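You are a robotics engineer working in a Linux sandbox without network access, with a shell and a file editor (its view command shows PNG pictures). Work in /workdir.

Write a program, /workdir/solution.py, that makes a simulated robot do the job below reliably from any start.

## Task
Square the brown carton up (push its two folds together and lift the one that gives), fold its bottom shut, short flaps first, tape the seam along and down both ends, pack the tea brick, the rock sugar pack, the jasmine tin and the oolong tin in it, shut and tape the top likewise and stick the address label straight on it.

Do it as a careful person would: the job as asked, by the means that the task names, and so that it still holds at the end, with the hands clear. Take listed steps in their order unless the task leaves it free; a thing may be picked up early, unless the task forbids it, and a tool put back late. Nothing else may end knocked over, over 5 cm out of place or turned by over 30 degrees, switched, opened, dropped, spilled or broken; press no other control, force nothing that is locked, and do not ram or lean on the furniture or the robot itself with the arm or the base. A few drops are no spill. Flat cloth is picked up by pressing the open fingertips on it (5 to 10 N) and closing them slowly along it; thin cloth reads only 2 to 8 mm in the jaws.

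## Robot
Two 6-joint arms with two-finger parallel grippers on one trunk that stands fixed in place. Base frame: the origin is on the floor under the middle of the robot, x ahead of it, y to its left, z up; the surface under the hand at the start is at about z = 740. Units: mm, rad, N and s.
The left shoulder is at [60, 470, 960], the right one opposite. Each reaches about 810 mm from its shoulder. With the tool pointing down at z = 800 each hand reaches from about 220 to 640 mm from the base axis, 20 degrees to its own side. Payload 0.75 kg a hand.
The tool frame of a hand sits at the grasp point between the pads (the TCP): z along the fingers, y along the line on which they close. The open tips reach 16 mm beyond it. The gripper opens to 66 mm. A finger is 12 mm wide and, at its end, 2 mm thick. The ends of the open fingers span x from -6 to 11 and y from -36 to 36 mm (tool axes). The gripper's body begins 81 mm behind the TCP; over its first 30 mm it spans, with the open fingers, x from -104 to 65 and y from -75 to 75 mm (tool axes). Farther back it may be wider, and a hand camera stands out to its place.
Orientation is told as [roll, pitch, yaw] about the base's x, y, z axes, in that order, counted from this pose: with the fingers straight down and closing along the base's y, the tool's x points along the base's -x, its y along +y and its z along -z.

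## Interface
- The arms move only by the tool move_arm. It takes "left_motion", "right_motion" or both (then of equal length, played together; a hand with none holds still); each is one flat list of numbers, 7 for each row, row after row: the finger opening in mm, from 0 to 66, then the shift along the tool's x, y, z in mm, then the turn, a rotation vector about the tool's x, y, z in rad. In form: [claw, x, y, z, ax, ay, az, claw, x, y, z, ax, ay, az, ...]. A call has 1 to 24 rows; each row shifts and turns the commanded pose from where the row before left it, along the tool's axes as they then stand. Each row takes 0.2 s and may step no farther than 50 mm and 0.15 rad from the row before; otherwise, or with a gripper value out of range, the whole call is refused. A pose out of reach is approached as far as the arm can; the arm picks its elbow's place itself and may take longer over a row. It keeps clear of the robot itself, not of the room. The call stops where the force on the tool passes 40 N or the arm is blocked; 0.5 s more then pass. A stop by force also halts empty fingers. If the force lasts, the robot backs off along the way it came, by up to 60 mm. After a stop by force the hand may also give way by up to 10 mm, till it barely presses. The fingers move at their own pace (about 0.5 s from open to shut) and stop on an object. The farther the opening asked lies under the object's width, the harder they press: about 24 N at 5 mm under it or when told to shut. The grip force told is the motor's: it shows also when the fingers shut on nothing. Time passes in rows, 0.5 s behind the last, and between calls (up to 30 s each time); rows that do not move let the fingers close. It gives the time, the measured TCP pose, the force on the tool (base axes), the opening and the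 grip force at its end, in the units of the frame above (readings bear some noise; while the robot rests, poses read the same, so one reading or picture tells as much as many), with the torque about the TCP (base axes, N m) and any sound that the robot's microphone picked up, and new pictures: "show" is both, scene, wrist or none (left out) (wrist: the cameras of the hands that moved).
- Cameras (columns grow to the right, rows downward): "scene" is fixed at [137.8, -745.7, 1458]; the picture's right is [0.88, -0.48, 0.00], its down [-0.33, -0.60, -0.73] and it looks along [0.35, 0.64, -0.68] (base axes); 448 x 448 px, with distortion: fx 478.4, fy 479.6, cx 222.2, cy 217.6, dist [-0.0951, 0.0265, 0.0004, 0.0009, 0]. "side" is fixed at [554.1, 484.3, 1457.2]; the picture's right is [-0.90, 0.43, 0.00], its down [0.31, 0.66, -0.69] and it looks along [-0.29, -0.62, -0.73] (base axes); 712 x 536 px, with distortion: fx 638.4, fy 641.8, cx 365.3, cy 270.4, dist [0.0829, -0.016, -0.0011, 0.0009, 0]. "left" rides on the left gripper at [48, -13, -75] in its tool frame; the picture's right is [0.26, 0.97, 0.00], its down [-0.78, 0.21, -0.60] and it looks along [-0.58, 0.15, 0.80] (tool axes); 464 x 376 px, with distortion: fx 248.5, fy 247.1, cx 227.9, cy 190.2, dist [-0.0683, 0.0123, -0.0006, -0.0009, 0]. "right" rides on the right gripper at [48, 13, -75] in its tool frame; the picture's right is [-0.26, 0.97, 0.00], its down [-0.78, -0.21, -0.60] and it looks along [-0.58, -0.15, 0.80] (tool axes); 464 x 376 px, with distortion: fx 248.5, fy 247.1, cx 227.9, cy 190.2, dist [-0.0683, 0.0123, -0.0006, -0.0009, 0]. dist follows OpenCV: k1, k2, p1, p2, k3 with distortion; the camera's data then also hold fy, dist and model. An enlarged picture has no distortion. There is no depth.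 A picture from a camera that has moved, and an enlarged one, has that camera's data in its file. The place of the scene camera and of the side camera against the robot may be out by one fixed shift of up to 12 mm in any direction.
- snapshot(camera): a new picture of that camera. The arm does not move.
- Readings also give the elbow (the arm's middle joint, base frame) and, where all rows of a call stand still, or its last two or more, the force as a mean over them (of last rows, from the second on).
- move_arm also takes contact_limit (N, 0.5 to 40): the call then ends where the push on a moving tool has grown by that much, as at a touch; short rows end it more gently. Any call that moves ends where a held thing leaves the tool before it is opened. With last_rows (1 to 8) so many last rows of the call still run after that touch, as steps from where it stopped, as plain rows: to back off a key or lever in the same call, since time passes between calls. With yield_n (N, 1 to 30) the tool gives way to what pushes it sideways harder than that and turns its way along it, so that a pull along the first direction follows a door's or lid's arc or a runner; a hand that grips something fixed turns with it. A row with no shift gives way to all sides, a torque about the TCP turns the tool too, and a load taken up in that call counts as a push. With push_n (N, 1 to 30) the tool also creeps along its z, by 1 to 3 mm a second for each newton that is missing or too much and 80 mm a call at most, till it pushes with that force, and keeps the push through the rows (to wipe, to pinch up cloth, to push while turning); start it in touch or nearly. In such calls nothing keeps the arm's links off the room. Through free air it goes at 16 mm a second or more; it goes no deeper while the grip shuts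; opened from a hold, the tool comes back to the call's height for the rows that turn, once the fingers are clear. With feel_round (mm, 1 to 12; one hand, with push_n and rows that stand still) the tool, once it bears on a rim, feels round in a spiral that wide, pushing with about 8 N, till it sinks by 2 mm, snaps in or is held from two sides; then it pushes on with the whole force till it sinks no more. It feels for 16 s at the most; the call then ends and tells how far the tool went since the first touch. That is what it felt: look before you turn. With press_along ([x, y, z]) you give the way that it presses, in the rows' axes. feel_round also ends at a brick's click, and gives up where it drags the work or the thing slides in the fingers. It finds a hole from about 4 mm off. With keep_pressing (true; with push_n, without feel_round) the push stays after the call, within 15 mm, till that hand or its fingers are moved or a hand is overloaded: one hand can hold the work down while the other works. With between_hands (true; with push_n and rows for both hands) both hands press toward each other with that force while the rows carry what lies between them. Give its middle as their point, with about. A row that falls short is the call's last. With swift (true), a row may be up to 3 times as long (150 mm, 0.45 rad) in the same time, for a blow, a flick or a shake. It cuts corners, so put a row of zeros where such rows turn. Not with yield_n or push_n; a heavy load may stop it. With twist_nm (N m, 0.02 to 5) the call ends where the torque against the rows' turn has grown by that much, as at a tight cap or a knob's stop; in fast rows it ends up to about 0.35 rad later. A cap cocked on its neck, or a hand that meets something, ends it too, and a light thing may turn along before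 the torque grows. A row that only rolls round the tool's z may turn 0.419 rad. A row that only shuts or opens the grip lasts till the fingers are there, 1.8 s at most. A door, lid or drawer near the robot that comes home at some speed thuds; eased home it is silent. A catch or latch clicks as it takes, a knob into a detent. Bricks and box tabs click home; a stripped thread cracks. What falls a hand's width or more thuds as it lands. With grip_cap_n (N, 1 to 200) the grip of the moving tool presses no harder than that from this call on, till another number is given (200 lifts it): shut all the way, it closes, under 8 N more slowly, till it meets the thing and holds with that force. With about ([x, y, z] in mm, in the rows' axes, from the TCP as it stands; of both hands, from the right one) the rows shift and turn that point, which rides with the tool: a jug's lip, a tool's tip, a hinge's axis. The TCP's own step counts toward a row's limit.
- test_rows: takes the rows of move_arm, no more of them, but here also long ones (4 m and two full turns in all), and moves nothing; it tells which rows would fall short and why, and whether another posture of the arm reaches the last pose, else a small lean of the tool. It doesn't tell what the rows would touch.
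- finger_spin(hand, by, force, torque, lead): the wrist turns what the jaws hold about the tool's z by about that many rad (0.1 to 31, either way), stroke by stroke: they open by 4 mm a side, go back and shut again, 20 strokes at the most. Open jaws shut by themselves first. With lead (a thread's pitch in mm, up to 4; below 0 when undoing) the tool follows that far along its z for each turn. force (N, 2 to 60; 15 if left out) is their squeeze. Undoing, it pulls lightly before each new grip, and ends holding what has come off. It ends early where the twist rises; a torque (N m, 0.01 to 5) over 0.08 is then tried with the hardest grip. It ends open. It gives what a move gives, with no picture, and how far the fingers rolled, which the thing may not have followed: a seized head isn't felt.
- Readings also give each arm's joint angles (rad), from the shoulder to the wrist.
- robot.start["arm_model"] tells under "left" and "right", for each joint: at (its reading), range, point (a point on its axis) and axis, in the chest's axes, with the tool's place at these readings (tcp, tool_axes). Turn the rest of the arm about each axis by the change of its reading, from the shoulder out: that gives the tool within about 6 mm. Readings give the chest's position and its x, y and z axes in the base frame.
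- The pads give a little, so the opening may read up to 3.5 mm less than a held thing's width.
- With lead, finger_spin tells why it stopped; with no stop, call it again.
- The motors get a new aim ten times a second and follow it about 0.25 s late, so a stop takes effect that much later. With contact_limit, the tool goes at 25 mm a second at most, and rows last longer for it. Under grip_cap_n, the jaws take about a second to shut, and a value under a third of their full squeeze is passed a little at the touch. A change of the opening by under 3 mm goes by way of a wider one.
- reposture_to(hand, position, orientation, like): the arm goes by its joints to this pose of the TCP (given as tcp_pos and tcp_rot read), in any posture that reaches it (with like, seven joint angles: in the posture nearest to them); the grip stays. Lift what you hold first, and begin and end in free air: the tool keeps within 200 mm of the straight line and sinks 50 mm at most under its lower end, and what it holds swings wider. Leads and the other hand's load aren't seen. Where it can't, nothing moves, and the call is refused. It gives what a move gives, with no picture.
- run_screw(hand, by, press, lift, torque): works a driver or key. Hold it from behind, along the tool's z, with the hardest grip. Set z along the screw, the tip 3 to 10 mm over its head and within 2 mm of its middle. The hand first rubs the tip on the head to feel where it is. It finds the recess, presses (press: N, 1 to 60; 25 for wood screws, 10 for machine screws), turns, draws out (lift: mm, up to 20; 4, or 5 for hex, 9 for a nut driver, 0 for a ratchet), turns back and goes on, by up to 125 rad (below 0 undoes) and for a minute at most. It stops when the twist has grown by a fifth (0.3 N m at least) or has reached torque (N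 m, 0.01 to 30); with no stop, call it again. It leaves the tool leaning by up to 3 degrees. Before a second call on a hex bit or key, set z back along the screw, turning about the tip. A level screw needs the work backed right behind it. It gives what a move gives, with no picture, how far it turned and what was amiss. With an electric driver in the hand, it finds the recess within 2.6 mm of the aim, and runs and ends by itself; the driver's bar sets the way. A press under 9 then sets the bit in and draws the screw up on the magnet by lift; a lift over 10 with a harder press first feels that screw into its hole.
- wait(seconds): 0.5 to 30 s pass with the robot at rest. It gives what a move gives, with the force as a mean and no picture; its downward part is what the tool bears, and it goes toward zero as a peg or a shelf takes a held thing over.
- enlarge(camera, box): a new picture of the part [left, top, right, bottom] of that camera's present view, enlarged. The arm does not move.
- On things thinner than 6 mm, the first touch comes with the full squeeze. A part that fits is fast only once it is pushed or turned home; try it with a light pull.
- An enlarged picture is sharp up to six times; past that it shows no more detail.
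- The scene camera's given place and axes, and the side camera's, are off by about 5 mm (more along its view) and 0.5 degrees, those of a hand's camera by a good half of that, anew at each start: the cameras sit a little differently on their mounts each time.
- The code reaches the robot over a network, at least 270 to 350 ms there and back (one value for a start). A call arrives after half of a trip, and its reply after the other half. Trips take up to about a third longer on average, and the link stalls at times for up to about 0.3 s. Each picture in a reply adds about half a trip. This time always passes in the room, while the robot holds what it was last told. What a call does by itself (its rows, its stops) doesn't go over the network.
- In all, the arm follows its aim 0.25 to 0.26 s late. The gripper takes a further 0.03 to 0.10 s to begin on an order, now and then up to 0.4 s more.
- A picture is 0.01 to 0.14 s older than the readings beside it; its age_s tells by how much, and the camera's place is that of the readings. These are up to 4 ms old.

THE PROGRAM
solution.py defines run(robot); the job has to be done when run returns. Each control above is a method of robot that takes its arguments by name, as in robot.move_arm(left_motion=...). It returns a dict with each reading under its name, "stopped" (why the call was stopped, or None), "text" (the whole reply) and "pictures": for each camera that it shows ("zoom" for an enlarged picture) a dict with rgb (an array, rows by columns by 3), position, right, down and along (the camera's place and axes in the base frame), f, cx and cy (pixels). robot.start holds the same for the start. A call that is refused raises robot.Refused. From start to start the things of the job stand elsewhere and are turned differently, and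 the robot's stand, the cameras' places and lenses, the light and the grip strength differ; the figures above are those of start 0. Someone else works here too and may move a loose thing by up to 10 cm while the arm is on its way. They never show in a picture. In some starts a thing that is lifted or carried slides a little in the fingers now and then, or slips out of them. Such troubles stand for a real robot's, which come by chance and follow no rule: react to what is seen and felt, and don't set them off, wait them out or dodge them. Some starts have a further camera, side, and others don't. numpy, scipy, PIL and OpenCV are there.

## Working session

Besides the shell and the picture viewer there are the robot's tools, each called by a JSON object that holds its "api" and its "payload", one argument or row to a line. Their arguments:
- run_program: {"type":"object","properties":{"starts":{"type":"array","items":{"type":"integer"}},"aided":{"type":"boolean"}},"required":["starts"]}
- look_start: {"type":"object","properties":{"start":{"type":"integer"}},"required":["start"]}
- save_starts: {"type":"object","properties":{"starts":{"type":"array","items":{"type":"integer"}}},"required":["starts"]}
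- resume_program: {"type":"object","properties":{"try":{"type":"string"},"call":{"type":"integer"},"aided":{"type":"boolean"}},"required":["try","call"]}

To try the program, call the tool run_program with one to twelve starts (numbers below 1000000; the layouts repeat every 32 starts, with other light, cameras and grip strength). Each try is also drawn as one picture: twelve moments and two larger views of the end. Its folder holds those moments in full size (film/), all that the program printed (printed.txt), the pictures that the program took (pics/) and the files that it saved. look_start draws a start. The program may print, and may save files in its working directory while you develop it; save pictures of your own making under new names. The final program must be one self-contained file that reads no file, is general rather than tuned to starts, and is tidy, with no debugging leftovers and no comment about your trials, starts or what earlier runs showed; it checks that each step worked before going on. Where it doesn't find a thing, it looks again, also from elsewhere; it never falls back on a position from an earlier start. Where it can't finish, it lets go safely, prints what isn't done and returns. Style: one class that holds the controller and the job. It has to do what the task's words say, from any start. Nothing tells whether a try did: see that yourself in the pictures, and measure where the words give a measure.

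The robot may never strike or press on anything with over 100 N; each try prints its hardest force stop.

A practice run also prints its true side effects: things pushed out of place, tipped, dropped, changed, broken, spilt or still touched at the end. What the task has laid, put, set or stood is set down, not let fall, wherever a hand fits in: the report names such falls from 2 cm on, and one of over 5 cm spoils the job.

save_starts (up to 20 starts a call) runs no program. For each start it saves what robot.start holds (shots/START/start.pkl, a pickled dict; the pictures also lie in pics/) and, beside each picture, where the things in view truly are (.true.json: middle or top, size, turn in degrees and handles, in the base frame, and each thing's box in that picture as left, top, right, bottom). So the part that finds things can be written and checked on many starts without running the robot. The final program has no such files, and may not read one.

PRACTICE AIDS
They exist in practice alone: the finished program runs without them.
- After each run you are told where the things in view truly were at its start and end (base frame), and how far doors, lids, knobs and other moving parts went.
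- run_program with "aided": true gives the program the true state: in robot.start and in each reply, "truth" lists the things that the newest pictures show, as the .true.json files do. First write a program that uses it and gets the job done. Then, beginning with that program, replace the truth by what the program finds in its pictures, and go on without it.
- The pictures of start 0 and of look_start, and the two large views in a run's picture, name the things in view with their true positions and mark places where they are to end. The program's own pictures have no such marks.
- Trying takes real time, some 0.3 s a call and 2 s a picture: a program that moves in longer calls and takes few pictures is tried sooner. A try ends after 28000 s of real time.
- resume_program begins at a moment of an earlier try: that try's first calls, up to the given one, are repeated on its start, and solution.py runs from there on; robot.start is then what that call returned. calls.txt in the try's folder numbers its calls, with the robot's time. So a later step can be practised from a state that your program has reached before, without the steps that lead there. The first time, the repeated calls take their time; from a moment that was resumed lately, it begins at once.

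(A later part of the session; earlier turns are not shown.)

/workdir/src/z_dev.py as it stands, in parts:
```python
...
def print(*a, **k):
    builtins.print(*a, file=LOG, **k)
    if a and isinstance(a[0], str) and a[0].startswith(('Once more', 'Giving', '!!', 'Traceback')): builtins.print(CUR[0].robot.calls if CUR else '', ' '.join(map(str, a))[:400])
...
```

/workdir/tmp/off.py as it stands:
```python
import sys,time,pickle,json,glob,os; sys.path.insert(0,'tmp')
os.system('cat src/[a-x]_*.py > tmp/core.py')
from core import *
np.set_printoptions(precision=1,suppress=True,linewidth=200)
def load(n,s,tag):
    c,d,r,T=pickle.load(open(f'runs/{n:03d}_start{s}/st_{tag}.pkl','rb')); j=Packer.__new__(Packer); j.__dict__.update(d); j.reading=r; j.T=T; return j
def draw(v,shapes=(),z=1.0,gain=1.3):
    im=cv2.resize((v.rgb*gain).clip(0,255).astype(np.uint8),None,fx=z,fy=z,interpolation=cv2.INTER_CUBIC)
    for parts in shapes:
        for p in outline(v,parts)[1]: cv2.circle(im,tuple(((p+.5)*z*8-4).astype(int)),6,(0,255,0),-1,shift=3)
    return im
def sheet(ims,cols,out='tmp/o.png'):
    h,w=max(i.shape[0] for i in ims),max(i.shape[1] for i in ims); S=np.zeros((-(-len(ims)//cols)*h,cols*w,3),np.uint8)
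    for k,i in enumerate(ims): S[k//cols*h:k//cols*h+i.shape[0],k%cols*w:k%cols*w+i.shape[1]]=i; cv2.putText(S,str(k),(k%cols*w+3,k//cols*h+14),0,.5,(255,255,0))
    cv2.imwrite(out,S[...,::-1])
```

```bash
cd /workdir; for s in 14 16; do echo "== $s"; sed -n '/==== 5/,$p' runs/102_start$s/log.txt | grep -v seat | grep -v '^   *off' | sed 's/handle err//; s/  */ /g; s/\. / /g; s/\.\]/]/g' | cut -c1-130 | head -48; done
```

```text
== 14
==== 5 taping the bottom
169 seen [ 440.8 -217.1 114.1 0.5 88.9 90.5 52.4 53 ] agree 0.73 true-seen [0.7 3.1]
179 aim [-125 -0 -47] at [-122 -0 -44] F [-8 -4 -7] [ 9 -4 3] phi 230 ['heard: rip'] box 5 -3 -0
180 aim [-125 -0 -31] at [-116 3 -33] F [-2 -1 -7] [12 -4 6] phi 228 box 6 -4 1
181 aim [-125 -0 -31] at [-110 2 -29] F [-5 -2 -7] [13 -3 6] phi 227 box 12 -5 2
182 aim [-125 -0 -14] at [-108 3 -13] F [ 0 -0 -7] [13 -3 7] phi 226 box 12 -5 2
183 aim [-125 -0 -14] at [-108 2 -12] F [-7 -2 -7] [14 -4 6] phi 226 box 12 -5 2
184 aim [-107 0 16] at [-110 1 12] F [-3 -6 -4] [ 8 -1 -3] phi 202 box 12 -5 2
185 aim [-103 0 12] at [-114 2 10] F [-6 -3 3] [ 8 -2 -4] phi 194 ['d: snap, rip'] box 12 -5 2
186 aim [-88 -0 16] at [-90 0 17] F [-2 -5 -2] [ 7 -1 -5] phi 187 box 12 -5 2
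187 aim [-65 0 12] at [-73 3 10] F [-2 -3 4] [-2 -4 -4] phi 187 ['heard: rip'] box 12 -5 2
188 aim [-10 -0 12] at [-20 -2 14] F [-2 4 5] [-1 -5 -7] phi 183 ['rd: rip, rip'] box 12 -5 2
196 aim [108 -0 12] at [93 -4 16] F [-4 3 5] [ 7 -4 -4] phi 167 ['ip, rip, rip'] box 12 -5 2
198 aim [131 -0 -15] at [130 2 -8] F [-5 3 -1] [ 6 -3 -5] phi 99 box 12 -5 2
203 aim [125 0 -15] at [119 -1 -11] F [10 -3 -7] [ 6 -4 4] phi 107 ['heard: rip'] box 12 -5 2
204 aim [125 -0 -32] at [116 -1 -28] F [ 3 2 -1] [ 6 -4 4] phi 109 box 12 -6 2
205 aim [125 -0 -32] at [ 98 -4 -29] F [ 2 -0 -3] [ 6 -6 6] phi 108 box -5 -39 18
206 aim [125 -0 -49] at [100 -3 -46] F [-1 -1 -1] [ 5 -6 6] phi 111 box -3 -39 19
207 aim [125 0 -49] at [ 96 -3 -46] F [ 4 -2 -3] [ 5 -6 6] phi 110 box -5 -40 19
208 aim [137 -0 -47] at [135 1 -49] F [ 0 -0 -7] [ 3 -5 6] phi 116 box -7 -42 19
209 aim [213 -0 60] at [210 0 59] F [ 2 -1 -7] [ 0 -5 0] phi 160 ['heard: snap'] box -7 -42 19
Once more, as the tape broke off.
218 seen [ 480 -208.8 133.5 -0 91.2 121.8 88.6 93.7] agree 0.74 true-seen [39.7 11.6]
228 aim [-125 -0 -47] at [-119 -1 -42] F [-11 -5 -7] [ 7 -4 4] phi 228 box 3 -3 0
229 aim [-125 -0 -47] at [-110 -3 -39] F [-10 -4 -7] [11 -5 8] phi 223 box 3 -3 0
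230 aim [-125 0 -31] at [-109 -3 -28] F [-2 0 -8] [13 -4 10] phi 224 box 3 -3 0
231 aim [-125 0 -31] at [-109 -2 -28] F [-10 -4 -7] [12 -5 11] phi 224 box 3 -3 0
232 aim [-125 0 -14] at [-108 -2 -13] F [-6 -4 -7] [13 -4 9] phi 222 box 3 -3 0
233 aim [-125 0 -14] at [-108 -1 -14] F [-10 -2 -7] [14 -5 10] phi 222 box 3 -3 0
234 aim [-107 -0 16] at [-110 2 16] F [-7 -3 -4] [ 9 -4 -2] phi 199 box 3 -3 0
235 aim [-103 -0 12] at [-114 4 12] F [-7 -3 2] [ 8 -4 -3] phi 190 box 3 -3 0
236 aim [-88 0 16] at [-89 1 18] F [-5 -5 -3] [ 7 -4 -3] phi 184 box 3 -3 0
237 aim [-65 -0 12] at [-71 3 15] F [-4 -2 5] [ 4 -5 -4] phi 181 ['heard: rip'] box 3 -3 0
238 aim [-10 -0 12] at [-16 3 15] F [-5 -3 5] [ 4 -6 -3] phi 176 ['rd: rip, rip'] box 3 -3 0
242 aim [108 -0 12] at [97 4 17] F [-3 -1 6] [ 5 -9 -7] phi 163 ['ip, rip, rip'] box 3 -1 0
244 aim [131 -0 -15] at [127 2 -8] F [-2 4 -2] [ 4 -6 -9] phi 96 box 3 -1 0
247 aim [125 0 -15] at [124 -1 -12] F [ 8 -4 -8] [ 3 -7 -4] phi 99 ['heard: rip'] box 3 -1 0
248 aim [125 -0 -32] at [122 -1 -27] F [ 5 0 -1] [ 3 -6 -4] phi 101 ['heard: rip'] box 3 -1 0
249 aim [125 -0 -49] at [121 -0 -44] F [ 5 1 -1] [ 2 -6 -4] phi 103 box 3 -1 0
250 aim [125 0 -49] at [109 2 -44] F [ 5 -0 -2] [ 2 -6 4] phi 109 box -0 -5 3
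251 aim [137 -0 -47] at [136 1 -49] F [ 0 0 -8] [ 1 -7 3] phi 114 box -8 -15 9
252 aim [213 -0 60] at [214 -1 58] F [ 1 -1 -6] [-1 -8 -1] phi 159 ['heard: snap'] box -8 -15 9
273 seen [ 497.3 -206 142.7 0.3 84.2 84.2 92.8 91.1] agree 0.68 true-seen [18 5.3]
 taped [0 0 1 1 1 1 1 1 1 1 1 1 1 1 1]
302 seen [ 497.5 -206.8 142.6 0.1 84.5 84.7 91.9 90.9] agree 0.72 true-seen [0.7 2.5]
Once more, as a pose is out of the left arm's reach.
309 seen [ 496.8 -207.7 142.9 0.5 88 116.5 132.2 91.9] agree 0.73 true-seen [0.5 3.3]
Once more, as a pose is out of the left arm's reach.
== 16
==== 5 taping the bottom
215 seen [ 404.3 -172.1 110.5 0.4 89.1 90.2 53.5 53.1] agree 0.64 true-seen [-2.4 2.4]
223 aim [-125 0 -47] at [-123 1 -44] F [-7 -4 -7] [ 7 -3 1] phi 233 ['heard: rip'] box 10 2 1
224 aim [-125 -0 -31] at [-120 2 -28] F [-4 1 -8] [ 6 -3 0] phi 236 ['heard: rip'] box 12 1 1
225 aim [-125 0 -14] at [-120 2 -11] F [-5 0 -9] [ 6 -4 1] phi 234 ['heard: rip'] box 12 1 1
226 aim [-107 0 16] at [-107 3 15] F [-1 0 -8] [ 6 -2 0] phi 202 box 10 2 1
227 aim [-103 -0 12] at [-113 6 6] F [-5 -4 -1] [ 5 -1 -1] phi 193 ['heard: rip'] box 10 2 1
228 aim [-88 0 16] at [-90 2 19] F [-1 -0 -7] [ 6 1 -8] phi 188 box 10 2 1
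229 aim [-65 0 12] at [-73 -0 17] F [-3 2 6] [ 3 0 -7] phi 183 ['rd: rip, rip'] box 10 2 1
230 aim [-10 0 12] at [-18 -2 18] F [-3 2 6] [ 3 0 -7] phi 180 ['rd: rip, rip'] box 10 2 1
236 aim [108 0 12] at [100 -3 19] F [-3 2 7] [ 3 1 -8] phi 169 ['ip, rip, rip'] box 9 1 1
238 aim [131 0 -15] at [135 1 -8] F [-4 3 -2] [-4 2 1] phi 103 box 9 1 1
243 aim [125 0 -15] at [ 99 -10 -10] F [ 8 -4 -8] [-5 1 4] phi 104 box -17 -56 31
244 aim [125 0 -15] at [ 93 -10 -10] F [ 6 -2 -8] [-4 1 4] phi 103 box -19 -72 37
245 aim [125 0 -32] at [ 92 -10 -28] F [-3 4 -2] [-5 1 4] phi 103 box -19 -73 37
246 aim [125 0 -32] at [ 91 -10 -28] F [ 2 2 -3] [-5 1 4] phi 103 box -19 -73 37
247 aim [125 0 -49] at [ 93 -11 -44] F [ 1 -0 -2] [-6 -0 4] phi 105 box -19 -73 37
248 aim [125 0 -49] at [ 91 -11 -44] F [ 3 0 -3] [-5 0 4] phi 105 box -20 -74 37
249 aim [137 -0 -47] at [121 -6 -47] F [-3 1 -5] [-6 -0 2] phi 110 box -22 -73 37
250 aim [213 0 60] at [196 -10 57] F [ 0 -0 -6] [-3 2 -5] phi 155 ['heard: snap'] box -22 -73 37
Once more, as the tape broke off.
259 seen [ 479.6 -167.1 147.9 -0.1 91.2 85.7 91.9 90 ] agree 0.73 true-seen [74.7 7.1]
Once more, as the arm stopped: stopped in row 1 (right hand): the force on the tool passed its limit at 40 N (the readings are fro
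275 seen [ 480.3 -167.3 147.8 -0 90.8 90.8 91.7 90.5] agree 0.78 true-seen [-0.6 2.1]
Once more, as a pose is out of the right arm's reach.
289 seen [ 481 -167.6 147.9 0.1 88.9 90.4 92.3 90.5] agree 0.75 true-seen [-1.3 2.3]
Once more, as the left hand is held up.
297 seen [ 480.6 -167.4 147.9 0.1 89.1 90.3 92 90.8] agree 0.80 true-seen [-2 2.6]
Once more, as a pose is out of the right arm's reach.
311 seen [ 480.6 -167.5 147.7 0.1 87.8 87.6 90.2 113.8] agree 0.79 true-seen [-1.6 2.4]
!! step 5 taping the bottom: the left hand is held up ['attempt', 'tape_once', 'press_flaps', 'settle']
[fail call 312 t 685 cpu 41]
```

```bash
cd /workdir; for s in 1 2; do echo "== $s"; sed -n '/==== 5/,$p' runs/102_start$s/log.txt | grep -v '^   *off' | sed 's/handle err//; s/  */ /g; s/\. / /g; s/\.\]/]/g' | cut -c1-130 | head -30; done; sed -n '171,192p' runs/102_start1/calls.txt | tr '\n' ';'; echo; for s in 1 2; do python3 - <<E
import sys; sys.path.insert(0,'tmp')
from off import *
np.set_printoptions(precision=3)
j=load(102,$s,'fail'); print(j.arms['right'].offset, j.arms['right'].shift, j.T.get('red tape gun'))
E
done; python3 - <<E
import sys; sys.path.insert(0,'tmp')
from off import *
j=load(102,31,'fail'); print(j.T.get('red tape gun'))
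E
ls runs/102_start1/pics | grep png | tail -8 | tr '\n' ' ';  ls runs/102_start31/pics | grep png | tail -8 | tr '\n' ' '; ls runs/102_start22/pics | grep png | tail -12 | tr '\n' ' '
```

```text
== 1
==== 5 taping the bottom
171 seat [ 3.8 -5.8 0.6 -0.2] 0.86 21.8 32.6
Once more, as the arm stopped: right hand out of reach, approached as far as the arm can: row 4 (row 4: the arm can't take that po
177 seat [ 4.6 -6.7 0.2 0.3] 0.85 21.8 33.0
178 seat [ 4.4 -6.5 0.2 0.3] 0.84 21.8 33.0
Once more, as the arm stopped: right hand out of reach, approached as far as the arm can: row 1 (row 1: the arm can't take that po
181 seat [ 4.9 -7.1 0.5 0.3] 0.85 21.8 32.8
182 seat [ 4.8 -6.8 0.2 0.3] 0.84 21.8 32.8
186 seen [ 396.6 -170.5 110 0.4 88.2 89.4 52.8 53.8] agree 0.66 true-seen [7.2 1.2]
Once more, as the arm stopped: stopped in row 11 (right hand): the held thing left the tool; the commanded pose is now the measure
Once more, as the tape gun has been moved.
!! step 5 taping the bottom: the tape gun has been moved ['attempt', 'tape_once', 'take_gun']
[fail call 217 t 519 cpu 30]
== 2
==== 5 taping the bottom
162 seat [-2.3 6.9 -1.2 0.4] 0.85 21.8 33.2
Once more, as the arm stopped: right hand out of reach, approached as far as the arm can: row 4 (row 4: the arm can't take that po
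168 seat [-1.5 7 -0.9 -0.3] 0.86 21.6 32.8
169 seat [-1.9 6.2 -0.4 -0.3] 0.86 21.6 32.8
Once more, as the right hand is held up.
172 seat [0.4 6.7 3.6 0.9] 0.74 21.6 32.7
173 seat [0.5 6.6 3.5 0.9] 0.74 21.6 32.7
192 seat [-2.3 5.8 -1.4 -2 ] 0.76 21.8 33.0
197 seat [-1.1 5.1 -1.3 -1.4] 0.85 21.8 33.5
201 seen [ 404.4 -170.5 111.6 0.5 88 90.5 52.1 53.5] agree 0.67 true-seen [ 2.4 -1 ]
Once more, as the left hand is held up.
204 seat [-0.6 6.1 -1.7 -1.8] 0.84 21.8 33.1
205 seat [-0.7 6 -1.6 -1.8] 0.79 21.8 33.1
209 seen [ 403.8 -171.4 111.8 0.4 88 92.2 52.4 54.5] agree 0.68 true-seen [ 2.6 -1 ]
Once more, as the right hand is held up.
219 seat [-0.6 5.9 -1.8 -1.6] 0.8 21.8 33.2
220 seat [-0.8 6.2 -2.1 -1.7] 0.78 21.8 33.2
224 seen [ 404.2 -170.9 111.6 0.3 88 90.2 51.9 53.6] agree 0.67 true-seen [ 2.7 -0.6]
!! step 5 taping the bottom: the left hand is held up ['attempt', 'tape_once', 'press_flaps', 'settle']
[fail call 225 t 535 cpu 31]
171 435.2 s snapshot;172 441.6 s move_arm;173 443.8 s move_arm;174 447.7 s move_arm;175 449.4 s move_arm;176 450.7 s move_arm;177 451.1 s snapshot;178 451.8 s snapshot;179 453.3 s move_arm;180 454.6 s move_arm;181 455.0 s snapshot;182 455.8 s snapshot;183 460.9 s move_arm;184 461.4 s snapshot;185 461.9 s snapshot;186 462.4 s snapshot;187 466.0 s move_arm;188 467.1 s move_arm;189 468.1 s move_arm;190 471.0 s move_arm;191 474.1 s move_arm;192 476.3 s move_arm;
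[-0.005  0.     0.01   0.002 -0.034  0.012] [-9.754  0.525  1.09 ] {'name': 'red tape gun', 'centre': [478.0, -471.0, 789.0], 'size': [307.0, 125.0, 58.0], 'yaw': 112.0, 'tilt': 90, 'foot_top_z': [676.0, 903.0], 'handles': [[514.0, -557.0, 772.0]]}
[ 0.     0.007 -0.007  0.007  0.015  0.033] [-1.837 -1.319 -1.729] {'name': 'red tape gun', 'centre': [500.0, -411.0, 1135.0], 'size': [307.0, 125.0, 58.0], 'yaw': 87.0, 'tilt': 96, 'foot_top_z': [970.0, 1301.0], 'handles': [[492.0, -418.0, 1230.0]]}
{'name': 'red tape gun', 'centre': [469.0, -525.0, 789.0], 'size': [307.0, 125.0, 58.0], 'yaw': 94.0, 'tilt': 90, 'foot_top_z': [676.0, 903.0], 'handles': [[476.0, -618.0, 772.0]]}
246_right.png 249_right.png 250_scene.png 251_side.png 252_scene.png 253_right.png 254_left.png 255_side.png 665_scene.png 666_side.png 667_right.png 668_right.png 669_scene.png 670_right.png 671_left.png 672_side.png 212_side.png 247_right.png 249_right.png 250_right.png 253_right.png 255_right.png 257_right.png 258_right.png 259_scene.png 260_right.png 261_left.png 262_side.png 
```

```bash
cd /workdir; ls; wc -l src/*.py; cat build.sh
```

```text
build.sh
dev
pics
runs
shots
solution.py
src
start0
tmp
   248 src/a_base.py
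   362 src/b_vision.py
   533 src/c_control.py
   189 src/d_square.py
    94 src/e_shut.py
   220 src/f_tape.py
    29 src/g_turn.py
   159 src/h_pack.py
    97 src/i_label.py
    29 src/x_job.py
     4 src/y_run.py
   146 src/z_dev.py
  2110 total
#!/bin/bash
# build.sh [tail.py] : with a tail builds the dev version
cd /workdir
if [ -n "$1" ]; then cat src/[a-x]_*.py src/z_dev.py "$1" > solution.py; echo "DEADLINE = $(( $(date +%s) + 60 * ${2:-50} ))" >> solution.py; else cat src/[a-y]_*.py > solution.py; fi
python3 -c "import ast;ast.parse(open('solution.py').read())"
```

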